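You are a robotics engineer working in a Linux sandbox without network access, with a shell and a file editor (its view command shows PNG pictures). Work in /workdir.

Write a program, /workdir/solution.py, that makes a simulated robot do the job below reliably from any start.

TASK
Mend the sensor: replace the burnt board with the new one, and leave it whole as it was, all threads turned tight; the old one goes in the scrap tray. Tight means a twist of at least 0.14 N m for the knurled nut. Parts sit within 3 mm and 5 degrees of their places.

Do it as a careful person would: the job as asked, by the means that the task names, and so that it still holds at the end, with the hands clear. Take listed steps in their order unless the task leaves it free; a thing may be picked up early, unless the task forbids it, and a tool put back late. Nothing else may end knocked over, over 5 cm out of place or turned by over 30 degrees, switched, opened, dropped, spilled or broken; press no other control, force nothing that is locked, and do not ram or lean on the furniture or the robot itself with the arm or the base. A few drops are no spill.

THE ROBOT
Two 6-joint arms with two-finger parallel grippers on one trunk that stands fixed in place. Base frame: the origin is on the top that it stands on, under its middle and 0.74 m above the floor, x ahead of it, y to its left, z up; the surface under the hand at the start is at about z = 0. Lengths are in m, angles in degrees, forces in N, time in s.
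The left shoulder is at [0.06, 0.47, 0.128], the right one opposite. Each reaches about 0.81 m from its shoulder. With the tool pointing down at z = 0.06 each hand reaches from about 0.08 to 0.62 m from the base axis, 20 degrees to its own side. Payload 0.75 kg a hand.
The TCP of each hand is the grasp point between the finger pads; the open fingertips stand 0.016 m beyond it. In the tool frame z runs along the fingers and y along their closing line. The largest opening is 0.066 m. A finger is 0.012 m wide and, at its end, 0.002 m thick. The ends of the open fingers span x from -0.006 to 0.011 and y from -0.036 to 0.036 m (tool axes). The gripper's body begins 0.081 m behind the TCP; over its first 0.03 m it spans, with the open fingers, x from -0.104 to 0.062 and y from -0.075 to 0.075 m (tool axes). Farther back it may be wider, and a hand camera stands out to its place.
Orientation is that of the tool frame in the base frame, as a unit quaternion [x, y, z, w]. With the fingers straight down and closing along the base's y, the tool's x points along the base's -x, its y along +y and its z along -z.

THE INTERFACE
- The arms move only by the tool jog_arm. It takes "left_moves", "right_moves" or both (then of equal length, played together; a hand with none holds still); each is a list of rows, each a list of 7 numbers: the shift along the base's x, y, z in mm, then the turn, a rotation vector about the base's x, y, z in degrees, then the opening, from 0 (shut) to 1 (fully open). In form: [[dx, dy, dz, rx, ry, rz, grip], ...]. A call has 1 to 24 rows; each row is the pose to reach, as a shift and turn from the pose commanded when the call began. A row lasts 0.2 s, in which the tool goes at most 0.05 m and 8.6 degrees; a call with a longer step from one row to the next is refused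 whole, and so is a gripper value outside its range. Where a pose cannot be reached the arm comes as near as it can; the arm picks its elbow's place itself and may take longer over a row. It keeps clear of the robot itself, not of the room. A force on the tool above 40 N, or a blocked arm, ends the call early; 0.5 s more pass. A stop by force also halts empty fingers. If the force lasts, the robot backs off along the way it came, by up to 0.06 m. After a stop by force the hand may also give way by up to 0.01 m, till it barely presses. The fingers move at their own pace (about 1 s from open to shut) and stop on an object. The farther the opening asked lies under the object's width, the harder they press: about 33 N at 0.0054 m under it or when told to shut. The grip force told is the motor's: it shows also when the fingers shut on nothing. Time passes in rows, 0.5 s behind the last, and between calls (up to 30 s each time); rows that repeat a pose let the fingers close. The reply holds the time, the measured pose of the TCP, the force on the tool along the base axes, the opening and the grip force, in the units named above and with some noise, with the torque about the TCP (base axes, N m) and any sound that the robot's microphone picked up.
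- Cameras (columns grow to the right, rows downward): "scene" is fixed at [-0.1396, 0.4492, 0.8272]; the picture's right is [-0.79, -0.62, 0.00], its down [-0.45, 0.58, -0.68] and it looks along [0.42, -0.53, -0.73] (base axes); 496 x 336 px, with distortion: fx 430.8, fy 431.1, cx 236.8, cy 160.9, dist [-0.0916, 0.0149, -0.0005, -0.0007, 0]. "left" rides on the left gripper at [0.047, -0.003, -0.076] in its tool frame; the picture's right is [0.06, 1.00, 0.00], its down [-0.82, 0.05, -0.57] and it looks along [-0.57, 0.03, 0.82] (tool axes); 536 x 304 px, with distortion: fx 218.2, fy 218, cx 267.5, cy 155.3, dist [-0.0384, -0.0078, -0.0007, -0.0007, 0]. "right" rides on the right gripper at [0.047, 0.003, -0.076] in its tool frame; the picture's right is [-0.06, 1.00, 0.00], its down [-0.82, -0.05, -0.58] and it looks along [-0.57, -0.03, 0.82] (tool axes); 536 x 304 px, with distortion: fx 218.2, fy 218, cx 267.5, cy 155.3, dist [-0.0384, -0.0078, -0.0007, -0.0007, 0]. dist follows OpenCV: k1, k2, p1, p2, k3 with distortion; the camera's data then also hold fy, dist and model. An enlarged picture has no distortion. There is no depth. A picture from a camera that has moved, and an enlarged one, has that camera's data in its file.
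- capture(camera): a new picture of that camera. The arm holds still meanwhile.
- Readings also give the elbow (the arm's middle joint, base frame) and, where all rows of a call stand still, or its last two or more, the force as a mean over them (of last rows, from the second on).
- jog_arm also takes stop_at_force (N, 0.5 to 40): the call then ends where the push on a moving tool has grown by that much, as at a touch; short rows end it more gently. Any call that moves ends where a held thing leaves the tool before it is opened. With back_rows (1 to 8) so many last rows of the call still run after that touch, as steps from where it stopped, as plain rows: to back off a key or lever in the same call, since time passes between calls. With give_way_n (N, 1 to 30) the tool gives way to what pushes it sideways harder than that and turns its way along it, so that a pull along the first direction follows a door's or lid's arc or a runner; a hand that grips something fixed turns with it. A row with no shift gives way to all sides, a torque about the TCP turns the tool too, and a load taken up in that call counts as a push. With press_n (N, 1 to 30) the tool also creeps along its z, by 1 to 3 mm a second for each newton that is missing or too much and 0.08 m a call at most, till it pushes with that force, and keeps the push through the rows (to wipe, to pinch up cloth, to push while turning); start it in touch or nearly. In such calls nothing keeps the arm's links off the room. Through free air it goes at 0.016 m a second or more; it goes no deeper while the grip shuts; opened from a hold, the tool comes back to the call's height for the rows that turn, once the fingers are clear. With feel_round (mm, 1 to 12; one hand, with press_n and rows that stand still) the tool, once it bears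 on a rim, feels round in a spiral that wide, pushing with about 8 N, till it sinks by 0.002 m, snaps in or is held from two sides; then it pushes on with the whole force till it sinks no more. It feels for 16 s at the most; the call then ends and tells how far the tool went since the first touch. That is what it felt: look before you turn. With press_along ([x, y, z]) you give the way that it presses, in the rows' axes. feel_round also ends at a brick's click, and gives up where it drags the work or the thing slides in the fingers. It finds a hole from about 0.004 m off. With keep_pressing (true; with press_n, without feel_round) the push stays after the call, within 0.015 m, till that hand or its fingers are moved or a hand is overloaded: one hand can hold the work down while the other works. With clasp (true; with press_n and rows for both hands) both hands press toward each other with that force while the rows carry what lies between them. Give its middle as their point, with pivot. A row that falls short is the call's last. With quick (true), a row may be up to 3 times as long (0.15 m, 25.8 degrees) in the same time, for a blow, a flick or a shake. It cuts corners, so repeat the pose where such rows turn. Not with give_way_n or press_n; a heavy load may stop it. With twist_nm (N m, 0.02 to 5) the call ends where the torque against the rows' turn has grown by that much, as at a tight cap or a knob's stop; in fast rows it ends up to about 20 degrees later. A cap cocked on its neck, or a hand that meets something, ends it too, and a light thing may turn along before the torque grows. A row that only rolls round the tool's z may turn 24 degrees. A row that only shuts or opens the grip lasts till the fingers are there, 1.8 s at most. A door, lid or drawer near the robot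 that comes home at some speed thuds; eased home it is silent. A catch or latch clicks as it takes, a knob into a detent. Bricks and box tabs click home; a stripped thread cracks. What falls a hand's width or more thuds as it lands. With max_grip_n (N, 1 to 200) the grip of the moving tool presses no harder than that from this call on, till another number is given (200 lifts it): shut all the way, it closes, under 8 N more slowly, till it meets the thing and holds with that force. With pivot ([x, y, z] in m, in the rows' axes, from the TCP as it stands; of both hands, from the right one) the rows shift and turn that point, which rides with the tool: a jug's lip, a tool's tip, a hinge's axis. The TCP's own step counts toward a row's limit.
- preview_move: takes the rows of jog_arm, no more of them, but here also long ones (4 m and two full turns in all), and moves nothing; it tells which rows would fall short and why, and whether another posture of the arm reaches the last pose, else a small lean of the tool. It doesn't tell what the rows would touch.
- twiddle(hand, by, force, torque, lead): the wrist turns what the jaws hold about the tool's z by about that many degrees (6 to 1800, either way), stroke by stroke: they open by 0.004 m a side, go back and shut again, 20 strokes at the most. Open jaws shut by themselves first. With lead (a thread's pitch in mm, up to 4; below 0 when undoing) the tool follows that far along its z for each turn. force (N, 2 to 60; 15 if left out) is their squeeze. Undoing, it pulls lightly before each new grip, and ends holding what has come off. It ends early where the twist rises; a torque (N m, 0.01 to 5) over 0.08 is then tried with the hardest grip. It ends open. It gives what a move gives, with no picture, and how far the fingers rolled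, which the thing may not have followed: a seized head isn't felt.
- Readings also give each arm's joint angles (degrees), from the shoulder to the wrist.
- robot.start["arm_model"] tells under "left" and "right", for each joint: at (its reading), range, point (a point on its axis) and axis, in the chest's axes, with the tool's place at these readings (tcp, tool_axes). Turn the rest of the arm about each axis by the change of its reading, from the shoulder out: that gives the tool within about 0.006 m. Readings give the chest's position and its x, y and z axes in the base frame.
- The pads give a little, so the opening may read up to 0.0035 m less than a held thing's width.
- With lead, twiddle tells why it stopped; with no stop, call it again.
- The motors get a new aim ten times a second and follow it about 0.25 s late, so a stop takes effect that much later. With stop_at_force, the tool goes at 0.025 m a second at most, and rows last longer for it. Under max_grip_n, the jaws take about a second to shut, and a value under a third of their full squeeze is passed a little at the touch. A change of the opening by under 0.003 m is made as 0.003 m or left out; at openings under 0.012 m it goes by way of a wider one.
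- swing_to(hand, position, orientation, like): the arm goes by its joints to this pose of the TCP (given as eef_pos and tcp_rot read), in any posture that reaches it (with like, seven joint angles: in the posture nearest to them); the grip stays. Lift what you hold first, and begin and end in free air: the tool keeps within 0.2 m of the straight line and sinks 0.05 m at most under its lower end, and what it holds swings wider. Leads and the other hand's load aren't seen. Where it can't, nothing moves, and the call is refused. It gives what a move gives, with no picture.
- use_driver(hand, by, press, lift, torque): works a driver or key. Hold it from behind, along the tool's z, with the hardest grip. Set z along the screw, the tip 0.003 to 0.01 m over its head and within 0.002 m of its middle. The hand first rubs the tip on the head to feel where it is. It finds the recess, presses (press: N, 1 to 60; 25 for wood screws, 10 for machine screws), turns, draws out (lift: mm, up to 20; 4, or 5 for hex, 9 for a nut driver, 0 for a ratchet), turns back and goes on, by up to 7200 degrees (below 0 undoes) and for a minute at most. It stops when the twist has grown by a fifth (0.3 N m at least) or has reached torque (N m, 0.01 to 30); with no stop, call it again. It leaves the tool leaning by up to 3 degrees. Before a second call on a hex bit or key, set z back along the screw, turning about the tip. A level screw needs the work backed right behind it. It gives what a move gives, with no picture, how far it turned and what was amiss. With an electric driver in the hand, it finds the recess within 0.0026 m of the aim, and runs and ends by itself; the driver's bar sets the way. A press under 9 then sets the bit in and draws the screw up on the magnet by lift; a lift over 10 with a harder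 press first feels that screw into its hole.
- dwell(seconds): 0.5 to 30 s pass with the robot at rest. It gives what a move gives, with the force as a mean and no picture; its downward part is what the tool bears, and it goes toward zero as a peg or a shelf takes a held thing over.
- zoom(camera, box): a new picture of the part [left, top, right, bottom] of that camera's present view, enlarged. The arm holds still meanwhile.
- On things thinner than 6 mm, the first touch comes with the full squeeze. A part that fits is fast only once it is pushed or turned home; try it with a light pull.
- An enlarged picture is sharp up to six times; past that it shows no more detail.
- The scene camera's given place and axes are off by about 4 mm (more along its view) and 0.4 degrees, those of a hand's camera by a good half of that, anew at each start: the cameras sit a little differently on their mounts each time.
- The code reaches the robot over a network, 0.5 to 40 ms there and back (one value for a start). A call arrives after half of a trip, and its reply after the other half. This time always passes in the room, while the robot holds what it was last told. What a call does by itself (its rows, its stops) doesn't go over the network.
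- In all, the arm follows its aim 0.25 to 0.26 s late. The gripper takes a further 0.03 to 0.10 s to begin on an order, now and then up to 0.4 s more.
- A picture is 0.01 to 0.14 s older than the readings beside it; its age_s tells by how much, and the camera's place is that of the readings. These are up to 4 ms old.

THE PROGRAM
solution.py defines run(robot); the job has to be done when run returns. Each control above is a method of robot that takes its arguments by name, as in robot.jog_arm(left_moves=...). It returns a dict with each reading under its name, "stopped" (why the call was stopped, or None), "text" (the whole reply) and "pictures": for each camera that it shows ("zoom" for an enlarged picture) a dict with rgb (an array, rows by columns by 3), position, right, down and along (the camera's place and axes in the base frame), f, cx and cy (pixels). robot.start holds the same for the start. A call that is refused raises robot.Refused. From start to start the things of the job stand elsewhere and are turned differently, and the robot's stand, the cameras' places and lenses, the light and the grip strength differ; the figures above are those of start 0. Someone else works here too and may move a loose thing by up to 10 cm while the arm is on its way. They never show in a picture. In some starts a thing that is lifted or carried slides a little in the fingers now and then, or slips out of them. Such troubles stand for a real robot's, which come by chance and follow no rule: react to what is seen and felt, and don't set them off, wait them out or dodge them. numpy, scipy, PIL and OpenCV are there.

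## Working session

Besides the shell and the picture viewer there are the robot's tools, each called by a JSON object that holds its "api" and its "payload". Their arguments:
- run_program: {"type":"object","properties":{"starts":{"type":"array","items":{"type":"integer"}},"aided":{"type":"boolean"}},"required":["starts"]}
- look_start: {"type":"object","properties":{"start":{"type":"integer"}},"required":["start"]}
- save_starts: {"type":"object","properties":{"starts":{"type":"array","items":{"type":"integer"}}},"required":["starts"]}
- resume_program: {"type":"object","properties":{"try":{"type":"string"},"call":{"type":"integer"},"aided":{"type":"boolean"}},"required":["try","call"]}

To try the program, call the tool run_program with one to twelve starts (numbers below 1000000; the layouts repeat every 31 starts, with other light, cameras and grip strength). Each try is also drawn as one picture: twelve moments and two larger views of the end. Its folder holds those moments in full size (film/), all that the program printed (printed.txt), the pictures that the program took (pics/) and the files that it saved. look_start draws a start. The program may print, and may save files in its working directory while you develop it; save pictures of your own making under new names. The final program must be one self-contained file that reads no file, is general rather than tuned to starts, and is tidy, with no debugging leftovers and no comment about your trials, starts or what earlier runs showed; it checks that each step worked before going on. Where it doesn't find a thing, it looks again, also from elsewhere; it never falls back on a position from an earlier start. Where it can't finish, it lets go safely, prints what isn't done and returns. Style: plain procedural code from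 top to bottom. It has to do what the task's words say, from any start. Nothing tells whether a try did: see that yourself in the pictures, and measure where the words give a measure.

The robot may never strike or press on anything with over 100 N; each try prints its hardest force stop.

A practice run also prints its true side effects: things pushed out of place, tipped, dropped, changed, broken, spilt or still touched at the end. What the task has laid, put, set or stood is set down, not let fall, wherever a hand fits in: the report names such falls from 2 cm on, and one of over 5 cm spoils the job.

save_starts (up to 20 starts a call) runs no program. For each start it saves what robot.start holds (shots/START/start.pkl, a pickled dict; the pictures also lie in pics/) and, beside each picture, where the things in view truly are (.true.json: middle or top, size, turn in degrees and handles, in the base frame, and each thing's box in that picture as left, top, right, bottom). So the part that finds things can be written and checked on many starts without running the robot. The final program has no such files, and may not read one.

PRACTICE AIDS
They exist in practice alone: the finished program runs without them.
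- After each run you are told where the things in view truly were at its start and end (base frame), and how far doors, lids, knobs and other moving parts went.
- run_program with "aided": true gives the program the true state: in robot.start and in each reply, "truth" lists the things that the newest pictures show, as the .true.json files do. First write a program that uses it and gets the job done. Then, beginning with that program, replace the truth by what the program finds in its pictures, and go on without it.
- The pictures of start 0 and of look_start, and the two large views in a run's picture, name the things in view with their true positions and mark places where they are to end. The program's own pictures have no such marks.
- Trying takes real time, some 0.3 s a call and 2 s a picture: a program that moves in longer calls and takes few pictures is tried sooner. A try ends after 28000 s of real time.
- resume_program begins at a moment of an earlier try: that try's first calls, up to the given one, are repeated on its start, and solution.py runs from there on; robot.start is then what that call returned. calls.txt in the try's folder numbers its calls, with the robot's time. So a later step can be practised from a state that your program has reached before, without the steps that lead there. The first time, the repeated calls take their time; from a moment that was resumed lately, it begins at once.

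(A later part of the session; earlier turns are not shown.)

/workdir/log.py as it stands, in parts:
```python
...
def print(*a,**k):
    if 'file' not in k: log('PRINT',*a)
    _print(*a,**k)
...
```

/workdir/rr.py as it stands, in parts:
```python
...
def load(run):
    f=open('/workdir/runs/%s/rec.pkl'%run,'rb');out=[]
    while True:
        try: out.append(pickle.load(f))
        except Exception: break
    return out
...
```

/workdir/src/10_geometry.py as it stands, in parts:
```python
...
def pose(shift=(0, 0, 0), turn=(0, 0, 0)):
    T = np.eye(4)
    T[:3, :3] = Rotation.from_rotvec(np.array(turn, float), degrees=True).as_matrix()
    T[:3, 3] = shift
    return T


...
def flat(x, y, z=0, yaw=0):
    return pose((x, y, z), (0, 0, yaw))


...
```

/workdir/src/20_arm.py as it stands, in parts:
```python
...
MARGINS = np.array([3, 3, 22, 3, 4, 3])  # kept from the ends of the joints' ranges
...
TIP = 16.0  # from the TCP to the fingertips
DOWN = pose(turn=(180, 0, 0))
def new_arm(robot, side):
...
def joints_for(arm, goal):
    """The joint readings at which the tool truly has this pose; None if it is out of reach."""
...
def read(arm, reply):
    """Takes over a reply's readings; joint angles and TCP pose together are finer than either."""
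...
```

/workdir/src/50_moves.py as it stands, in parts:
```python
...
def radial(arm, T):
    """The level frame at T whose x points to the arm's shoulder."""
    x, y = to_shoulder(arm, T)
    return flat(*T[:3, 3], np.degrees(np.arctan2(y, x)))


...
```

```bash
cd /workdir && ls runs/057_start3104/pics | tail -n 100 | tr '\n' ' '; echo; ls runs/057_start3124/pics | wc -l; cat mont.py; cat src/30_vision.py
```

```text
565_right.json 565_right.png 567_right.json 567_right.png 569_right.json 569_right.png 571_right.json 571_right.png 574_zoom.json 574_zoom.png 576_zoom.json 576_zoom.png 583_zoom.json 583_zoom.png 585_zoom.json 585_zoom.png 586_zoom.json 586_zoom.png 589_zoom.json 589_zoom.png 591_zoom.json 591_zoom.png 599_zoom.json 599_zoom.png 601_zoom.json 601_zoom.png 602_zoom.json 602_zoom.png 605_zoom.json 605_zoom.png 608_zoom.json 608_zoom.png 613_zoom.json 613_zoom.png 615_zoom.json 615_zoom.png 616_zoom.json 616_zoom.png 619_zoom.json 619_zoom.png 621_zoom.json 621_zoom.png 633_zoom.json 633_zoom.png 642_zoom.json 642_zoom.png 644_zoom.json 644_zoom.png 652_zoom.json 652_zoom.png 654_zoom.json 654_zoom.png 655_zoom.json 655_zoom.png 658_zoom.json 658_zoom.png 660_zoom.json 660_zoom.png 668_zoom.json 668_zoom.png 670_zoom.json 670_zoom.png 671_zoom.json 671_zoom.png 674_zoom.json 674_zoom.png 676_zoom.json 676_zoom.png 682_zoom.json 682_zoom.png 684_zoom.json 684_zoom.png 685_zoom.json 685_zoom.png 688_zoom.json 688_zoom.png 690_zoom.json 690_zoom.png 700_zoom.json 700_zoom.png 708_zoom.json 708_zoom.png 710_zoom.json 710_zoom.png 719_zoom.json 719_zoom.png 721_zoom.json 721_zoom.png 722_zoom.json 722_zoom.png 725_zoom.json 725_zoom.png 731_zoom.json 731_zoom.png 733_zoom.json 733_zoom.png 734_zoom.json 734_zoom.png 737_zoom.json 737_zoom.png 
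422
import sys,numpy as np
from PIL import Image,ImageDraw
def mont(ims,cols,out,scale=1,labels=None):
    ims=[Image.open(i).convert('RGB') if isinstance(i,str) else Image.fromarray(i) for i in ims]
    if scale!=1: ims=[i.resize((int(i.width*scale),int(i.height*scale)),Image.LANCZOS) for i in ims]
    w=max(i.width for i in ims);h=max(i.height for i in ims)
    rows=(len(ims)+cols-1)//cols
    M=Image.new('RGB',(w*cols,h*rows))
    for k,i in enumerate(ims):
        if labels: ImageDraw.Draw(i).text((3,3),str(labels[k]),fill=(255,255,0))
        M.paste(i,((k%cols)*w,(k//cols)*h))
    M.save(out)
if __name__=='__main__':
    f=sys.argv[4:]
    mont(f,int(sys.argv[2]),sys.argv[1],float(sys.argv[3]),[x.split('/')[-1] for x in f])
# ---------------------------------------------------------------- pictures

def given_camera(picture):
    return frame([picture["right"], picture["down"], picture["along"]], picture["position"])


def project(picture, points):
    """Pixels of points given in the camera's frame."""
    depth = np.maximum(points[..., 2], 1e-3)
    x, y = np.clip(points[..., 0] / depth, -1.6, 1.6), np.clip(points[..., 1] / depth, -1.2, 1.2)
    if picture.get("dist") is not None:
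        k1, k2, p1, p2, k3 = picture["dist"]
        r = np.minimum(x * x + y * y, 2.8)
        s = 1 + r * (k1 + r * (k2 + r * k3))
        x, y = x * s + 2 * p1 * x * y + p2 * (r + 2 * x * x), y * s + p1 * (r + 2 * y * y) + 2 * p2 * x * y
    return np.stack([picture["cx"] + picture["f"] * x, picture["cy"] + picture.get("fy", picture["f"]) * y], -1)


def inside(picture, pixels, margin=0):
    rows, columns = picture["rgb"].shape[:2]
    u, v = pixels[..., 0], pixels[..., 1]
    return (u >= margin) & (u <= columns - 1 - margin) & (v >= margin) & (v <= rows - 1 - margin)


def sample(image, pixels):
    pixels = pixels.astype(np.float32)
    return cv2.remap(image, pixels[..., 0], pixels[..., 1], cv2.INTER_LINEAR, borderMode=cv2.BORDER_REPLICATE)


def take(arm, points=None):
    """A picture by the hand's camera, enlarged about these points of the room if there are any."""
    robot, side = arm["robot"], arm["side"]
    if points is None:
        picture = dict(robot.capture(camera=side)["pictures"][side])
    else:
        whole = arm["lens"]
        rows, columns = whole["rgb"].shape[:2]
        pixels = project(whole, apply(inv(camera(arm)), points))
        low, high = pixels.min(0) - 8, pixels.max(0) + 8
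        half = np.clip(max((high - low) / (columns, rows)), 1 / 6, 1) * np.array([columns, rows]) / 2
        middle = np.clip((low + high) / 2, half, (columns, rows) - half)
        box = [int(round(value)) for value in (*(middle - half), *(middle + half))]
        picture = dict(robot.zoom(camera=side, box=box)["pictures"]["zoom"])
    picture.update(pose=camera(arm), q=arm["q"], mount=arm["mount"], width=arm["width"], held=arm["held"],
                   table=arm["table"])
    return picture


def behind_hand(picture, points):
    """Which points (camera frame) are hidden by the fingers or by what they hold."""
    eye, points = picture["mount"][:3, 3], apply(picture["mount"], points)
    hidden = np.zeros(points.shape[:-1], bool)
    for back in np.r_[0:12:1.5, 12:62:3]:
        share = (TIP - back - eye[2]) / np.maximum(points[..., 2] - eye[2], 1e-3)
        x, y = (eye[k] + share * (points[..., k] - eye[k]) for k in (0, 1))
        out = abs(y) - picture["width"] / 2
        hidden |= ((share < 1) & (x < 9.8 + 0.21 * back) & (x > -2.8 - 0.13 * back) & (out > -0.7)
                   & (out < (2.5 + 0.47 * back if back < 32 else 80)))
    return hidden


def outline(a, b, r, step):
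    """Points and outward normals round a rounded rectangle."""
    points, normals = [], []
    for k, corner in enumerate(((1, 1), (-1, 1), (-1, -1), (1, -1))):
        out = np.round([np.cos(k * np.pi / 2), np.sin(k * np.pi / 2)])
        across, along = (a, b - r) if k % 2 == 0 else (b, a - r)
        count = int(2 * along / step)
        for i in range(count):
            points.append(out * across + np.array([-out[1], out[0]]) * along * ((2 * i + 1) / count - 1))
            normals.append(out)
        count = int(round(r * np.pi / 2 / step))
        for i in range(count):
            angle = (k + (i + 0.5) / count) * np.pi / 2
            normals.append(np.array([np.cos(angle), np.sin(angle)]))
            points.append(np.multiply(corner, (a - r, b - r)) + r * normals[-1])
    return np.array(points), np.array(normals)


def prism(a, b, r, low, high, x=0.0, holes=(), fillet=0.0, rims=(1, 0), lay=np.eye(4)):
    """A rounded block with holes (a, b, r, x), upright in the frame lay; rims names its top (1) and bottom (0)."""
    loops = [(a - fillet, b - fillet, max(r - fillet, 0), 0, 1)] + [(*hole, -1) for hole in holes]
    points, normals, tops = [np.zeros((0, 3))], [np.zeros((0, 3))], [np.zeros(0, bool)]
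    for la, lb, lr, lx, sign in loops:
        p, n = outline(la, lb, lr, min(1.6, la / 3.5))
        for top in rims:
            points.append(np.c_[p + (x + lx, 0), np.full(len(p), high - fillet if top else low + fillet)])
            normals.append(np.c_[sign * n, np.zeros(len(p))])
            tops.append(np.full(len(p), bool(top)))
    return dict(a=a, b=b, r=r, low=low, high=high, x=x, holes=holes, fillet=fillet, lay=lay,
                upright=a == b == r and len(rims) > 0,
                points=np.vstack(points), normals=np.vstack(normals), tops=np.concatenate(tops))


def lifted(shape, dz, dx=0.0):
    return [dict(s, low=s["low"] + dz, high=s["high"] + dz, x=s["x"] + dx, points=s["points"] + (dx, 0, dz))
            for s in shape]


def behind(shape, points, eye):
    """Which points are hidden from the eye by the shape."""
    hidden, ray = np.zeros(len(points), bool), eye - points
    ray = np.where(abs(ray) < 1e-6, 1e-6, ray)
    for s in shape:
        skin = 0.1 + 0.4 * s["fillet"]
        box = np.array([(s["x"] - s["a"], -s["b"], s["low"] + skin), (s["x"] + s["a"], s["b"], s["high"] - skin)])
        walls = (box[:, None] - points) / ray
        enter, leave = walls.min(0).max(1).clip(0, 1), walls.max(0).min(1).clip(0, 1)
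        share = enter[:, None] + (leave - enter)[:, None] * np.linspace(0, 1, 6)
        x, y = points[:, :1] + share * ray[:, :1] - s["x"], points[:, 1:2] + share * ray[:, 1:2]
        within = box_distance(x, y, s["a"], s["b"], s["r"]) < -skin
        for a, b, r, hx in s["holes"]:
            within &= box_distance(x - hx, y, a, b, r) > skin
        hidden |= within.any(1) & (leave > enter)
    return hidden


def edges(picture, T, shape):
    """Points and tangents of the edges that the picture shows of a shape at T (camera frame)."""
    lay = shape[0]["lay"]
    eye = inv(T @ lay)[:3, 3]
    points, tangents = [], []
    for s in shape:
        p, n = s["points"], s["normals"]
        along = np.cross((0, 0, 1.0), n)
        side_on = ((eye - p) * n).sum(1) > 0
        if s["fillet"]:
            out = np.cross(along, eye - p)
            p = p + s["fillet"] * out / norm(out, axis=1)[:, None] * np.sign((out * n).sum(1))[:, None]
        face_on = np.where(s["tops"], eye[2] > s["high"], eye[2] < s["low"])
        keep = side_on != face_on if s["fillet"] else side_on | face_on
        points.append(p[keep])
        tangents.append(along[keep])
        away = eye[:2] - (s["x"], 0)
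        if s["upright"] and norm(away) > 3 * s["r"]:
            z = np.arange(s["low"] + 1, s["high"] - 0.5, 1.6)
            for angle in np.arctan2(away[1], away[0]) + np.array([1, -1]) * np.arccos(s["r"] / norm(away)):
                points.append(np.c_[np.tile((s["x"] + s["r"] * np.cos(angle), s["r"] * np.sin(angle)), (len(z), 1)), z])
                tangents.append(np.tile((0, 0, 1.0), (len(z), 1)))
    points, tangents = np.vstack(points), np.vstack(tangents)
    seen = apply(T @ lay, points)
    keep = inside(picture, project(picture, seen), 3) & ~behind(shape, points, eye) & ~behind_hand(picture, seen)
    held = picture.get("held")
    if held and not picture.get("of_held"):
        to_held = inv(held["grasp"]) @ picture["mount"]
        keep &= ~behind(held["form"]["shape"], apply(to_held, seen), to_held[:3, 3])
    return apply(lay, points[keep]), tangents[keep] @ lay[:3, :3].T


def edge_maps(rgb, blur):
    """For twelve directions, how surely an edge of that direction runs through or near each pixel."""
    image = cv2.GaussianBlur(100 * np.log(rgb.astype(np.float32) + 25), (0, 0), 1.0)
    gx, gy = cv2.Sobel(image, cv2.CV_32F, 1, 0) / 8, cv2.Sobel(image, cv2.CV_32F, 0, 1) / 8
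    xx, xy, yy = (gx * gx).sum(2), (gx * gy).sum(2), (gy * gy).sum(2)
    grain = max(0.4, float(np.sqrt(np.median(xx + yy))))
    disc = cv2.getStructuringElement(cv2.MORPH_ELLIPSE, (2 * int(blur / 2) + 1,) * 2)
    maps = []
    for angle in np.arange(12) * np.pi / 12:
        c, s = float(np.cos(angle)), float(np.sin(angle))
        power = np.maximum(c * c * xx + 2 * c * s * xy + s * s * yy, 0)
        sure = (power / (xx + yy + 1e-6)) ** 6 * np.clip((np.sqrt(power) / grain - 1.5) / 4, 0, 1)
        maps.append(cv2.GaussianBlur(cv2.dilate(sure, disc), (0, 0), blur / 2) if blur > 1 else sure)
    return np.array(maps)


def support(picture, poses, points, tangents, blur=1):
    """For each pose (camera frame), the share of the edge points that the picture bears out."""
    cache = picture.setdefault("maps", {})
    if blur not in cache:
        cache[blur] = edge_maps(picture["rgb"], blur)
    maps, turns = cache[blur], poses[:, :3, :3].transpose(0, 2, 1).astype(np.float32)
    seen = points.astype(np.float32) @ turns + poses[:, None, :3, 3].astype(np.float32)
    pixels = project(picture, seen)
    way = project(picture, seen + 0.5 * tangents.astype(np.float32) @ turns) - pixels
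    direction = np.round(np.arctan2(-way[..., 0], way[..., 1]) * 12 / np.pi).astype(int) % 12
    u = np.round(pixels[..., 0]).astype(int).clip(0, maps.shape[2] - 1)
    v = np.round(pixels[..., 1]).astype(int).clip(0, maps.shape[1] - 1)
    return np.where(inside(picture, pixels), maps[direction, v, u], 0.15).mean(1)


def varied(T, changes, middle):
    """T with each of the changes (shift, turn) made in its own axes, about the point middle."""
    steps = np.tile(np.eye(4), (len(changes), 1, 1))
    steps[:, :3, :3] = Rotation.from_rotvec(changes[:, 3:], degrees=True).as_matrix()
    steps[:, :3, 3] = changes[:, :3] + middle - steps[:, :3, :3] @ middle
    return T @ steps


def search(picture, T, edges_at, spread, middle, count=900):
    """The best of many poses round T, sought from coarse to fine."""
    random = np.random.default_rng(0)
    changes = random.normal(size=(count, 6)) * spread
    changes[0] = 0
    reach = picture["f"] * (max(spread[:3]) + 0.5 * max(spread[3:])) / norm(apply(T, middle))
    best = T
    for blur in [b for b in (10, 6, 4) if b < 0.9 * reach] + [2, 1]:
        points, tangents = edges_at(best)
        if len(points) < 12:
            break
        thin = slice(None, None, max(1, len(points) // 160))
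        for _ in range(2):
            scores = support(picture, varied(T, changes, middle), points[thin], tangents[thin], blur)
            elite = changes[np.argsort(-scores)[:count // 30]]
            best = varied(T, elite[:1], middle)[0]
            scatter = 0.3 * np.cov(elite.T) + np.diag((0.03 * spread) ** 2)
            changes = elite[random.integers(len(elite), size=count)]
            changes = changes + random.multivariate_normal(np.zeros(6), scatter, count)
            changes[0] = elite[0]
    return best


def refine(picture, T, edges_at, expected, spread, middle):
    """Moves T till its edges lie on the picture's. Also returns the information that they give."""
    image, steps = picture["rgb"].astype(np.float32), np.arange(-4.5, 4.6, 0.5)
    information = np.zeros((6, 6))
    for _ in range(2):
        points, tangents = edges_at(T)
        if len(points) < 12:
            break
        pixels = project(picture, apply(T, points))
        way = project(picture, apply(T, points + 0.1 * tangents)) - pixels
        way /= norm(way, axis=1)[:, None] + 1e-9
        across = np.c_[way[:, 1], -way[:, 0]]
        line = pixels[:, None] + steps[None, :, None] * across[:, None]
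        profile = sum(sample(image, line + k * way[:, None]) for k in (-1.5, -0.5, 0.5, 1.5)) / 4
        slope = 2 * norm(ndimage.gaussian_filter1d(profile, 1.3, axis=1, order=1), axis=2)
        left, peak, right = slope[:, 2:-4], slope[:, 3:-3], slope[:, 4:-2]
        place = steps[3:-3] + 0.25 * np.clip((left - right) / np.minimum(left - 2 * peak + right, -1e-6), -1, 1)
        worth = (((peak >= left) & (peak > right)) * np.clip((peak - 2.5) / 12, 0, 1)
                 * np.sqrt(peak / (peak.max(1, keepdims=True) + 1e-6)))
        for width in (1.5, 1.1, 0.8, 0.6, 0.6):
            tried = varied(T, np.vstack([np.zeros(6), 0.01 * np.eye(6)]), middle)
            shifts = np.array([((project(picture, apply(U, points)) - pixels) * across).sum(1) for U in tried])
            J, misses = (shifts[1:] - shifts[0]).T / 0.01, place - shifts[0][:, None]
            weights = worth / (1 + (misses / width) ** 2) ** 2
            chosen = np.arange(len(points)), weights.argmax(1)
            information = J.T @ (J * weights[chosen][:, None])
            pull = gap(pose(middle), inv(T) @ expected @ pose(middle)) / spread ** 2
            pull += J.T @ (weights[chosen] * misses[chosen])
            change = np.linalg.solve(information + np.diag(spread ** -2.0), pull)
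            T = varied(T, change[None], middle)[0]
    return T, information


def match(picture, guess, shape, spread, edges_at=None):
    """Fits a shape near its guessed pose in the room: its pose, and how well the picture bears it out."""
    edges_at = edges_at or (lambda T: edges(picture, T, shape))
    middle = np.array([0, 0, max(s["high"] for s in shape) * 0.8 if shape else 0])
    expected, spread = inv(picture["pose"]) @ guess, np.array(spread, float)
    T, information = refine(picture, search(picture, expected, edges_at, spread, middle), edges_at,
                            expected, spread, middle)
    points, tangents = edges_at(T)
    score = support(picture, T[None], points, tangents)[0] if len(points) >= 12 else 0.0
    return dict(pose=picture["pose"] @ T, score=float(score), seen=T, information=information, middle=middle,
                points=len(points))


# ---------------------------------------------------------------- the arm's own errors

def finger_edges(width):
    """The outline of both fingertips as the hand's camera sees it, in the tool's frame."""
    points, tangents = [], []
    for sign in (1, -1):
        for begin, end in (((8.0, 0, TIP), (-1.0, 0, TIP)), ((-1.6, 0, TIP - 1), (-3.8, 0, TIP - 18)),
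                           ((8.8, 1.7, TIP - 1.5), (12.2, 9.3, TIP - 18))):
            begin, end = (np.multiply(np.add(p, (0, width / 2, 0)), (1, sign, 1)) for p in (begin, end))
            points.append(np.linspace(begin, end, 20))
            tangents.append(np.tile((end - begin) / norm(end - begin), (20, 1)))
    return np.vstack(points), np.vstack(tangents)


def find_mount(arm):
    """Corrects the camera's place on the hand by where it sees the open fingertips."""
    tips = [(x, y, z) for x in (-10, 10) for y in (-45, 45) for z in (TIP, -5)]
    picture = take(arm, apply(tool(arm), tips))
    found = match(picture, tool(arm), [], (2.5, 2.5, 2.5, 0.1, 0.1, 0.1), lambda T: finger_edges(arm["width"]))
    if found["score"] > 0.6:
        arm["mount"] = inv(found["seen"])
    return found["score"] > 0.6


def calibrate(arm, picture, found):
    """Adds a view of the thing, which stands level on the table, and fits the joints' offsets to all views."""
    doubt = inv(found["information"] + 1e-4 * np.eye(6)) + np.diag(np.array([0.25, 0.25, 0.4, 0.15, 0.15, 0.1]) ** 2)
    views = arm["views"]
    views.append(dict(q=picture["q"], seen=found["seen"] @ pose(found["middle"]),
                      weight=np.linalg.cholesky(inv(doubt)).T))

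    def places(x):
        mount = arm["mount"] @ pose(turn=x[6:9])
        return [forward(arm, view["q"] + x[:6])[0] @ mount @ view["seen"] for view in views]

    def misfit(x):
        terms = [x[:6] / 3.0, x[6:9] / 0.15,
                 (forward(arm, views[0]["q"] + x[:6])[0] - forward(arm, views[0]["q"])[0])[:3, 3] / 6.0]
        for view, place in zip(views, places(x)):
            terms.append(view["weight"] @ gap(np.eye(4), inv(place) @ flat(x[9], x[10], found["middle"][2], x[11])))
        return np.concatenate(terms)

    begin = np.r_[arm["offset"], np.zeros(3)]
    latest = places(begin)[-1]
    best = least_squares(misfit, np.r_[begin, latest[:2, 3], yaw_of(latest)], loss="soft_l1", f_scale=1.5, max_nfev=25,
                         x_scale="jac", ftol=1e-4)
    arm["offset"] = best.x[:6]
    return forward(arm, picture["q"] + arm["offset"])[0] @ arm["mount"] @ found["seen"]
```

```bash
cd /workdir && cat src/40_parts.py
```

```text
# ---------------------------------------------------------------- the things of the job

STUD_X, STUD_TOP, BASE_TOP, NUT_SEAT, NUT_LOOSE, TRAY_FLOOR = 38.0, 82.0, 20.0, 67.0, 73.0, 4.0
HOLES = [(3.55, 3.55, 3.55, STUD_X), (3.55, 3.55, 3.55, -STUD_X)]


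def kind(shape, colour, patches, **more):
    """colour: hue, its tolerance, and the ranges of saturation and brightness against the table, at the patches.
    A glossy thing has a second such colour, its glare."""
    x, y, z = patches
    return dict(shape=shape, colour=colour, half=(shape[0]["a"], shape[0]["b"]), top=shape[0]["high"],
                patches=np.array([(i * u, j * y, z) for u in x for i in (1, -1) for j in (1, -1)], float), **more)


def plate(half, corner, thick, seat, depth, colour, opening=(), extra=(), **more):
    """A part of the stack; depth is how far above its underside the fingertips take it."""
    return kind([prism(48, half, corner, 0, thick, holes=HOLES + list(opening)), *extra], colour,
                ((29, 42), 16, thick), seat=seat, x=0, depth=depth, **more)


def nut_kind(tip, middle, **more):
    """The nut with its top tipped toward x by this angle, and the middle of its knurled body at this height."""
    lay, bore = pose((0, 0, middle), (0, tip, 0)) @ flat(0, 0, -7.5), [(3.2, 3.2, 3.2, 0)]
    shape = [prism(9.9, 9.9, 9.9, 2, 13, holes=bore, lay=lay)]
    if tip:
        shape.append(prism(6.5, 6.5, 6.5, 0, 2, holes=bore, lay=lay))
    return kind(shape, (175, 180, 0, 0.3, -1.4, 1), ((4.5,), 4.5, 13), seat=NUT_LOOSE, depth=3, crisp=0.75,
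                tipped=tip, middle=middle) | more


NUT = nut_kind(0, 7.5)
NUT_FORMS = [NUT, nut_kind(180, 5.5, crisp=0.69), nut_kind(90, 9.9, turns=range(0, 360, 45))]
KINDS = {
    "base": kind([prism(62, 42, 2, 4.5, BASE_TOP, fillet=2)], (175, 50, 0.05, 0.35, -1.5, -0.1),
                 ((25, 55), 35, BASE_TOP)),
    "burnt board": plate(25, 1, 9, 20, 2.5, (315, 35, 0.15, 0.7, -1.5, 0.3), glare=(260, 55, 0.05, 0.2, -0.8, 0.35)),
    "new board": plate(25, 1, 9, 20, 2.5, (233, 25, 0.22, 0.9, -1.5, 0.4)),
    "lamp frame": plate(22, 1, 14, 29, 5, (180, 180, 0, 0.2, -0.35, 1), [(22, 15, 0, 0)]),
    "window": plate(25, 1, 8, 43, 2, (188, 45, 0.07, 0.36, -0.5, 0.8), crisp=0.7),
    "gel carrier": plate(22, 1, 8, 51, 2.5, (0, 25, 0.3, 1.5, -1.2, 0.6),
                         extra=[prism(20, 13.5, 3, 8, 19, fillet=2, rims=())]),
    "bezel": plate(25, 4, 8, 59, 2, (185, 20, 0.4, 1.5, -1.8, 0.6), [(22, 15.2, 0, 0)]),
    "near nut": dict(NUT, x=STUD_X),
    "far nut": dict(NUT, x=-STUD_X),
    "scrap tray": kind([prism(75, 50, 8, 0, 25, holes=[(72, 47, 5, 0)], rims=(1,))], (30, 18, 0.35, 1.2, -1.6, 0.4),
                       ((25, 60), 36, 12)),
}
COVER = ["lamp frame", "window", "gel carrier", "bezel"]
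NUTS = ["near nut", "far nut"]
PARTS = ["burnt board", "new board"] + COVER + NUTS
FALLEN = {name: NUT_FORMS if name in NUTS else [KINDS[name]] for name in PARTS}
FALLEN["window"] = [dict(KINDS["window"], shape=[prism(48, 25, 1, 0, 8, fillet=0.2)])]  # only its outline shows


def sensor_kind(on):
    """The base with these parts and nuts on it, each at its height."""
    shape, face = list(KINDS["base"]["shape"]), KINDS["base"]
    stack = sorted((name for name in on if name not in NUTS), key=on.get)
    for name in stack:
        face = KINDS[name]
        blocks = lifted(face["shape"], face["seat"])
        if name != stack[-1]:
            blocks = [prism(s["a"], s["b"], s["r"], s["low"], s["high"], fillet=s["fillet"], rims=()) for s in blocks]
        shape += blocks
    for name in NUTS:
        x = KINDS[name]["x"]
        if name in on:
            shape += lifted(NUT["shape"], on[name], x)
        else:
            shape.append(prism(2.9, 2.9, 2.9, BASE_TOP, STUD_TOP - 1, x, rims=(1,)))
    seat = face.get("seat", 0)
    return dict(face, shape=shape, patches=face["patches"] + (0, 0, seat), top=face["top"] + seat, crisp=1,
                box=(62, 42, STUD_TOP))


def box_of(thing):
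    return thing.get("box", (*thing["half"], thing["top"]))


def corners(T, thing, margin):
    a, b, top = box_of(thing)
    a, b = max(a + margin, 38), max(b + margin, 38)
    return apply(T, [(i * a, j * b, z) for i in (1, -1) for j in (1, -1) for z in (0, top)])


# ---------------------------------------------------------------- finding them in a picture

GRID = np.stack([*np.meshgrid(np.arange(0, 500, 5.0), np.arange(-480, 485, 5.0)), np.zeros((193, 100))], -1)
# How a fallen part may lie: its height, and its lean sideways and lengthways.
ASKEW = [(0, 0, 0), (12, 25, 0), (12, -25, 0), (25, 42, 0), (25, -42, 0), (10, 0, 12), (10, 0, -12), (28, 0, 32),
         (28, 0, -32), (65, 0, 20), (65, 0, -20), (18, 0, 0), (42, 0, 0), (66, 0, 0)]


def table_in(picture):
    """Where the cells of GRID lie in the picture, and which of them it shows."""
    seen = apply(inv(picture["pose"]), GRID)
    pixels = project(picture, seen)
    ahead = (seen[..., 2] > 0) & (norm(seen, axis=-1) < 600)
    return pixels, ahead & inside(picture, pixels, 2) & ~behind_hand(picture, seen)


def overview(job, arm):
    """A whole picture; the table's colour in it becomes the measure for all other colours."""
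    picture = take(arm)
    pixels, shown = table_in(picture)
    shown &= (GRID[..., 0] > 60) & (GRID[..., 0] < 400)
    if (shown & job["bare"]).sum() > 300:
        shown &= job["bare"]
    if shown.sum() > 300:
        picture["table"] = arm["table"] = np.median(sample(picture["rgb"], pixels)[shown], 0)
    return picture


def colours(picture):
    """Hue, saturation and brightness of each pixel, against the table's colour."""
    if "colours" not in picture:
        change = np.log((cv2.blur(picture["rgb"], (3, 3)) + 8.0) / (picture["table"] + 8.0))
        u, v = change @ (1, 0, -1) / np.sqrt(2), change @ (1, -2, 1) / np.sqrt(6)
        layers = [np.degrees(np.arctan2(v, u)), np.hypot(u, v), change.mean(2)]
        picture["colours"] = np.dstack(layers).astype(np.float32)
    return picture["colours"]


def likeness(picture, poses, thing):
    """For each pose (camera frame), the share of the thing's patches that have its colour."""
    h, s, b = colours(picture).transpose(2, 0, 1)
    fits = np.zeros(h.shape, bool)
    for hue, tolerance, pale, rich, dark, bright in (thing[key] for key in ("colour", "glare") if key in thing):
        fits |= (abs(wrap(h - hue)) <= tolerance) & (s >= pale) & (s <= rich) & (b >= dark) & (b <= bright)
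    pixels = project(picture, thing["patches"] @ poses[:, :3, :3].transpose(0, 2, 1) + poses[:, None, :3, 3])
    u, v = np.round(pixels).astype(int).clip(0, (fits.shape[1] - 1, fits.shape[0] - 1)).transpose(2, 0, 1)
    return np.where(inside(picture, pixels), fits[v, u], 0.3).mean(1)


def fit(picture, guess, thing, spread):
    """Fits the thing's edges near the guess. Knurled and clear rims are never crisp; the score allows for that."""
    turn = {0: 0.05, 90: 15, 180: 0.05}.get(thing.get("tipped"), spread[5])
    found = match(picture, guess, thing["shape"], (*spread[:5], turn))
    return dict(found, score=found["score"] / thing.get("crisp", 1), form=thing)


def best_fit(picture, poses, things, spread):
    fits = [fit(picture, guess @ flat(0, 0, 0, turn), thing, spread)
            for guess in poses for thing in things for turn in thing.get("turns", [0])]
    return max(fits, key=lambda found: found["score"])


def stood(found, point=None):
    """The pose that was found, made level about this point of the thing."""
    point = pose(found["middle"] if point is None else point)
    return levelled(found["pose"] @ point) @ inv(point)


def candidates(picture, thing, fell_at=None, possible=lambda P: True):
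    """Where in a whole picture the thing may be: (score, pose), the best first.
    It is taken to stand on the table or, if it fell, to lie near that place in one of the ways of ASKEW."""
    a, b = thing["half"]
    rim, normals = outline(a, b, a if a == b else 0, a / 4)
    points, tangents = np.c_[rim, np.full(len(rim), thing["top"])], np.c_[-normals[:, 1], normals[:, 0], 0 * rim[:, 0]]
    seen = apply(inv(picture["pose"]), GRID + (0, 0, thing["top"]))
    shown = inside(picture, project(picture, seen)) & (seen[..., 2] > 0) & (norm(seen, axis=-1) < 560)
    ways, spread, count, least = ASKEW[:1], (4, 4, 5, 2.5, 2.5, 5), 4, 0.45
    if fell_at is not None:
        shown &= norm(GRID[..., :2] - fell_at[:2, 3], axis=-1) < 170
        ways, spread, count, least = ASKEW, (4, 4, 8, 6, 6, 5), 10, 0.8
        if a == b:
            ways, spread, count, least = [way for way in ASKEW if not any(way[1:])], (4, 4, 8, 1, 1, 5), 6, 0.7
    hints = []
    for height, *lean in ways:
        for yaw in range(0, 1 if a == b else 180, 10):
            places = np.tile(flat(0, 0, height, yaw) @ pose(turn=(*lean, 0)), (shown.sum(), 1, 1))
            places[:, :2, 3] = GRID[shown][:, :2]
            poses = inv(picture["pose"]) @ places
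            alike = likeness(picture, poses, thing)
            keep = np.flatnonzero(alike > least)
            scores = support(picture, poses[keep], points, tangents, 4) * alike[keep]
            hints += [(scores[k], places[keep[k]]) for k in np.argsort(-scores)[:40] if scores[k] > 0.25]
    tried, results = [], []
    for score, place in sorted(hints, key=lambda hint: -hint[0]):
        mark = apply(place, (0, 0, 120))  # tells poses apart by place and by lean
        if len(tried) < count and all(norm(mark - other) > b for other in tried) and possible(place):
            tried.append(mark)
            found = fit(picture, place, thing, spread)
            alike = min(1, likeness(picture, found["seen"][None], thing)[0] / (least + 0.15))
            whole = len(edges(dict(picture, width=200), found["seen"], thing["shape"])[0]) + 1
            merit = found["score"] * alike * np.sqrt(found["points"] / whole) * (0.6 + 0.4 * score)
            results.append((merit, levelled(found["pose"], 0) if fell_at is None else found["pose"]))
    return sorted(((merit, P) for merit, P in results if merit > 0.3 and possible(P)), key=lambda result: -result[0])


def chart(job, picture):
    """Enters the bare table that a whole picture shows into the map, and what it sees there from straight above."""
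    pixels, shown = table_in(picture)
    image = cv2.GaussianBlur(np.log(picture["rgb"].astype(np.float32) + 8), (0, 0), 1.2)
    uneven = cv2.morphologyEx(image, cv2.MORPH_GRADIENT, np.ones((3, 3))).max(2)
    _, saturation, brightness = sample(colours(picture), pixels).transpose(2, 0, 1)
    bare = shown & (saturation < 0.07) & (brightness > -0.7) & (sample(uneven, pixels) < 0.07)
    steep = norm(GRID[..., :2] - picture["pose"][:2, 3], axis=-1) < 0.9 * picture["pose"][2, 3]
    tips = project(picture, apply(inv(picture["mount"]), (10, 0, TIP)))
    job["bare"] = np.where(shown & steep & (pixels[..., 1] < tips[1] - 8), bare, job["bare"] | bare)
```

```bash
cd /workdir && sed -n 540,617p runs/057_start3104/calls.txt | tr '\n' ';' ; echo; ls runs/057_start3104/pics | grep png | tr '\n' ' ' | cut -c1500-; python3 - <<'E'
import json,glob,os
for f in sorted(glob.glob('/workdir/runs/057_start3104/pics/*.json')):
    n=int(os.path.basename(f)[:3])
    if n>=545:
        j=json.load(open(f)); print(os.path.basename(f),[round(1000*x) for x in j['position']],[round(x,2) for x in j['along']])
E
```

```text
540 642.7 s zoom;541 643.6 s jog_arm;542 646.8 s jog_arm;543 646.8 s zoom;544 648.1 s jog_arm;545 648.2 s zoom;546 649.2 s jog_arm;547 649.9 s jog_arm;548 650.6 s jog_arm;549 651.4 s jog_arm;550 652.5 s jog_arm;551 655.0 s jog_arm;552 658.0 s jog_arm;553 658.0 s zoom;554 659.0 s jog_arm;555 659.1 s zoom;556 659.2 s zoom;557 660.1 s jog_arm;558 663.2 s jog_arm;559 663.3 s zoom;560 664.6 s jog_arm;561 664.6 s zoom;562 665.5 s jog_arm;563 666.4 s jog_arm;564 668.5 s jog_arm;565 671.7 s jog_arm;566 671.7 s zoom;567 672.8 s jog_arm;568 672.8 s zoom;569 672.9 s zoom;570 673.8 s jog_arm;571 677.0 s jog_arm;572 677.0 s zoom;573 678.1 s jog_arm;574 678.1 s zoom;575 679.2 s jog_arm;576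 680.1 s jog_arm;577 681.3 s jog_arm;578 682.0 s jog_arm;579 682.7 s jog_arm;580 683.4 s jog_arm;581 685.0 s jog_arm;582 685.7 s jog_arm;583 687.3 s jog_arm;584 688.6 s jog_arm;585 689.8 s jog_arm;586 689.8 s zoom;587 695.5 s jog_arm;588 697.6 s jog_arm;589 698.3 s jog_arm;590 699.5 s jog_arm;591 701.0 s jog_arm;592 702.1 s jog_arm;593 703.0 s jog_arm;594 703.1 s zoom;595 704.2 s jog_arm;596 704.2 s zoom;597 705.2 s jog_arm;598 706.0 s jog_arm;599 706.7 s jog_arm;600 707.4 s jog_arm;601 708.3 s jog_arm;602 710.9 s jog_arm;603 713.8 s jog_arm;604 713.8 s zoom;605 715.0 s jog_arm;606 715.1 s zoom;607 715.2 s zoom;608 716.1 s jog_arm;609 719.5 s jog_arm;610 719.5 s zoom;611 720.8 s jog_arm;612 720.8 s zoom;613 721.9 s jog_arm;614 722.6 s jog_arm;615 723.3 s jog_arm;616 724.0 s jog_arm;617 725.2 s jog_arm;
.png 534_right.png 536_right.png 538_right.png 540_right.png 543_zoom.png 549_zoom.png 551_zoom.png 552_zoom.png 555_zoom.png 557_right.png 561_right.png 563_right.png 565_right.png 567_right.png 569_right.png 571_right.png 574_zoom.png 576_zoom.png 583_zoom.png 585_zoom.png 586_zoom.png 589_zoom.png 591_zoom.png 599_zoom.png 601_zoom.png 602_zoom.png 605_zoom.png 608_zoom.png 613_zoom.png 615_zoom.png 616_zoom.png 619_zoom.png 621_zoom.png 633_zoom.png 642_zoom.png 644_zoom.png 652_zoom.png 654_zoom.png 655_zoom.png 658_zoom.png 660_zoom.png 668_zoom.png 670_zoom.png 671_zoom.png 674_zoom.png 676_zoom.png 682_zoom.png 684_zoom.png 685_zoom.png 688_zoom.png 690_zoom.png 700_zoom.png 708_zoom.png 710_zoom.png 719_zoom.png 721_zoom.png 722_zoom.png 725_zoom.png 731_zoom.png 733_zoom.png 734_zoom.png 737_zoom.png 
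549_zoom.json [94, -40, 216] [0.38, 0.4, -0.83]
551_zoom.json [105, -30, 188] [0.39, 0.41, -0.83]
552_zoom.json [105, -30, 188] [0.39, 0.41, -0.83]
555_zoom.json [159, -341, 204] [0.23, 0.56, -0.79]
557_right.json [121, -360, 291] [0.34, 0.49, -0.8]
561_right.json [231, -220, 345] [-0.14, -0.52, -0.84]
563_right.json [187, -234, 346] [0.39, -0.36, -0.85]
565_right.json [177, -279, 344] [0.52, 0.2, -0.83]
567_right.json [212, -310, 342] [0.11, 0.58, -0.81]
569_right.json [256, -297, 341] [-0.44, 0.41, -0.8]
571_right.json [268, -250, 342] [-0.57, -0.14, -0.81]
574_zoom.json [118, -425, 203] [0.22, 0.57, -0.79]
576_zoom.json [123, -414, 141] [0.22, 0.55, -0.81]
583_zoom.json [95, -38, 216] [0.38, 0.4, -0.83]
585_zoom.json [104, -32, 189] [0.38, 0.4, -0.83]
586_zoom.json [104, -32, 189] [0.38, 0.4, -0.83]
589_zoom.json [122, -425, 202] [0.24, 0.56, -0.79]
591_zoom.json [125, -414, 140] [0.23, 0.55, -0.81]
599_zoom.json [100, -41, 215] [0.39, 0.4, -0.83]
601_zoom.json [104, -31, 190] [0.39, 0.4, -0.83]
602_zoom.json [104, -31, 190] [0.39, 0.4, -0.83]
605_zoom.json [122, -423, 203] [0.23, 0.57, -0.79]
608_zoom.json [125, -415, 141] [0.22, 0.54, -0.81]
613_zoom.json [97, -38, 215] [0.38, 0.4, -0.83]
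615_zoom.json [106, -33, 190] [0.39, 0.4, -0.83]
616_zoom.json [106, -32, 189] [0.39, 0.4, -0.83]
619_zoom.json [122, -425, 200] [0.23, 0.56, -0.79]
621_zoom.json [124, -413, 142] [0.22, 0.55, -0.81]
633_zoom.json [138, -367, 200] [0.24, 0.57, -0.79]
642_zoom.json [120, -417, 201] [0.23, 0.56, -0.79]
644_zoom.json [118, -414, 141] [0.23, 0.54, -0.81]
652_zoom.json [95, -40, 217] [0.38, 0.39, -0.84]
654_zoom.json [105, -32, 188] [0.39, 0.4, -0.83]
655_zoom.json [105, -32, 188] [0.39, 0.4, -0.83]
658_zoom.json [115, -425, 204] [0.23, 0.57, -0.79]
660_zoom.json [117, -413, 141] [0.23, 0.55, -0.81]
668_zoom.json [91, -40, 216] [0.38, 0.4, -0.83]
670_zoom.json [105, -30, 187] [0.39, 0.4, -0.83]
671_zoom.json [105, -30, 186] [0.39, 0.4, -0.83]
674_zoom.json [116, -426, 201] [0.24, 0.56, -0.79]
676_zoom.json [116, -413, 141] [0.23, 0.55, -0.81]
682_zoom.json [90, -39, 215] [0.38, 0.39, -0.83]
684_zoom.json [105, -31, 188] [0.39, 0.4, -0.83]
685_zoom.json [105, -31, 188] [0.39, 0.4, -0.83]
688_zoom.json [114, -423, 203] [0.23, 0.57, -0.79]
690_zoom.json [119, -413, 142] [0.23, 0.54, -0.81]
700_zoom.json [133, -371, 200] [0.23, 0.58, -0.78]
708_zoom.json [116, -422, 229] [0.22, 0.57, -0.8]
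710_zoom.json [127, -394, 198] [0.22, 0.56, -0.8]
719_zoom.json [95, -38, 213] [0.38, 0.39, -0.84]
721_zoom.json [106, -32, 189] [0.39, 0.4, -0.83]
722_zoom.json [106, -32, 189] [0.39, 0.4, -0.83]
725_zoom.json [112, -426, 205] [0.23, 0.57, -0.79]
731_zoom.json [96, -39, 215] [0.38, 0.4, -0.83]
733_zoom.json [107, -31, 188] [0.39, 0.4, -0.83]
734_zoom.json [108, -31, 187] [0.39, 0.4, -0.83]
737_zoom.json [116, -427, 205] [0.22, 0.56, -0.79]
```

```bash
cd /workdir && python3 mont.py m.png 2 1.0 runs/057_start3104/film/09_560s.png runs/057_start3104/film/10_738s.png runs/057_start3104/film/11_812s.png runs/057_start3124/film/07_439s.png
```

```text
(no output)
```

View /workdir/m.png

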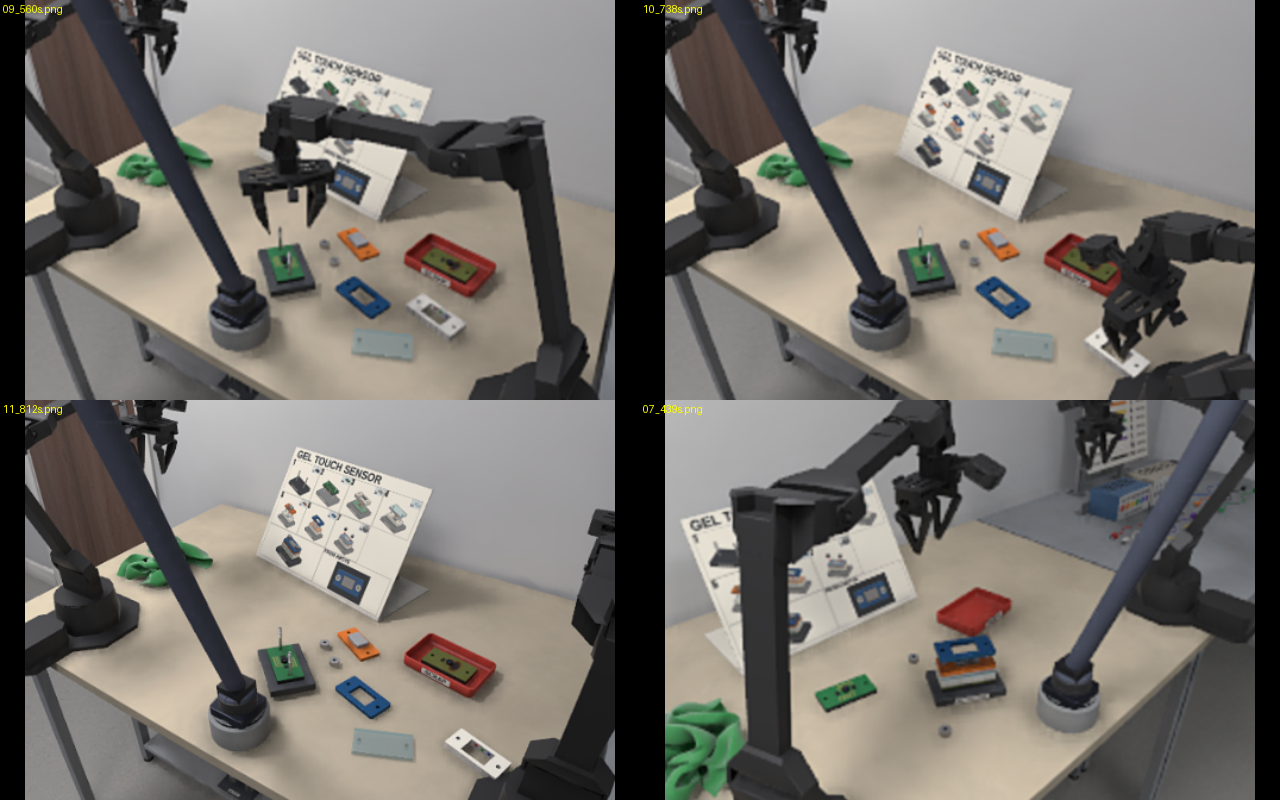

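```bash
cd /workdir && cat tmp/e.py; ls runs | grep -E "^05[1-6]" | tr '\n' ' '; ls shots | head -3; cat > tmp/near.py <<'E'
import pickle,glob,sys
src=''.join(open(f).read() for f in sorted(glob.glob('/workdir/src/*.py')));exec(src)
np.set_printoptions(precision=1,suppress=True,linewidth=200)
class R: pass
r=R();r.start=pickle.load(open(sorted(glob.glob('/workdir/shots/*/start.pkl'))[0],'rb'))
arm=new_arm(r,'right');print(arm['limits'].T,arm['points'][:2])
MARGINS[:]=-50
for lean in (0,-15,-30):
  for rad in (100,120,140,160,180,200):
    out=[]
    for z in (3,50,110):
        P=radial(arm,flat(60+rad*0.7071,-470+rad*0.7071))
        q=joints_for(arm,P@flat(0,0,z)@pose(turn=(0,lean,0))@flat(0,0,TIP)@DOWN)
        out.append(None if q is None else q[[1,2,4]])
    print(lean,rad,*out)
E
python3 tmp/near.py
```

```text
def mend(job):
    persist(job,advance,'gel carrier','table') if 0 else None
    JOB.update(job)
    _persist(job,advance,'gel carrier','table')
    arm=job['arm']
    for name,off,turn in (('gel carrier',(0,12),0),('bezel',(0,15),-15),('gel carrier',(0,14),-28),('gel carrier',(-8,13),-10),('bezel',(5,14),-30)):
        log('TEST',name,off,turn)
        nut=min(NUTS,key=lambda n:abs(job['places'][n][1,3]-90))
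        N=locate(job,arm,nut)
        P=locate(job,arm,name)
        job['fallen']=name
        try:
            if not pick(job,arm,name,P): continue
            spot=flat(N[0,3],N[1,3],14,92+turn)@flat(*off)
            set_down(job,arm,spot)
        except Trouble as t:
            log('setup failed',t);free_hand(job)
        job['places'][name]=levelled(job['places'][name],0);job['fallen']=name
        _persist(job,advance,name,'table')
        log('DONE',tru(name),tru('sensor'),tru(nut))
051_start2495 051_start2791 051_start2796 051_start2797 051_start2804 051_start2808 051_start2811 051_start2812 051_start2813 051_start2814 051_start2815 051_start2819 052_start2814 053_start2814 054_start2814 055_start2814 056_start2814 0
1
10
[[-175. -104.    2. -175. -105. -175.]
 [ 175.   70.  178.  175.  126.  175.]] [[  60.3 -469.9   80. ]
 [  60.3 -469.9  128. ]]
0 100 [-38.2 165.5  52.7] [-47.1 158.6  68.5] [-51.6 148.4  83.3]
0 120 [-31.8 162.5  49.3] [-40.9 156.2  64.8] [-46.2 146.4  79.9]
0 140 [-26.3 159.3  47. ] [-35.3 153.4  61.9] [-41.1 144.1  77. ]
0 160 [-21.4 155.9  45.5] [-30.1 150.5  59.7] [-36.3 141.6  74.7]
0 180 [-17.  152.4  44.6] [-25.3 147.3  58.1] [-31.6 138.9  72.8]
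0 200 [-13.  148.8  44.3] [-20.9 144.   57. ] [-27.2 136.   71.3]
-15 100 [-20.6 157.4  58.3] [-30.  152.1  73. ] [-36.8 143.4  88.4]
-15 120 [-16.3 153.8  57.5] [-25.2 148.9  71.3] [-32.  140.6  86.5]
-15 140 [-12.3 150.1  57.2] [-20.8 145.6  70.2] [-27.6 137.7  84.9]
-15 160 [ -8.6 146.4  57.2] [-16.6 142.1  69.5] [-23.3 134.6  83.8]
-15 180 [ -5.1 142.5  57.6] [-12.7 138.5  69.3] [-19.2 131.2  83. ]
-15 200 [ -1.8 138.5  58.3] [ -8.9 134.7  69.3] [-15.3 127.8  82.5]
-30 100 [ -5.4 149.3  66.1] [-14.8 145.7  79.1] [-23.  138.8  94.2]
-30 120 [ -2.2 145.4  66.8] [-10.9 142.   79. ] [-18.8 135.5  93.4]
-30 140 [  0.9 141.4  67.8] [ -7.3 138.2  79.1] [-14.9 131.9  93. ]
-30 160 [  3.8 137.3  68.9] [ -3.8 134.3  79.6] [-11.1 128.3  92.8]
-30 180 [  6.7 133.1  70.2] [ -0.5 130.2  80.3] [ -7.4 124.4  93. ]
-30 200 [  9.5 128.9  71.7] [  2.8 126.1  81.2] [ -3.8 120.5  93.4]
```

```bash
cd /workdir/runs/057_start3104/pics && python3 /workdir/mont.py /workdir/m.png 3 0.8 557_right.png 561_right.png 569_right.png 571_right.png 574_zoom.png 576_zoom.png
```

```text
(no output)
```

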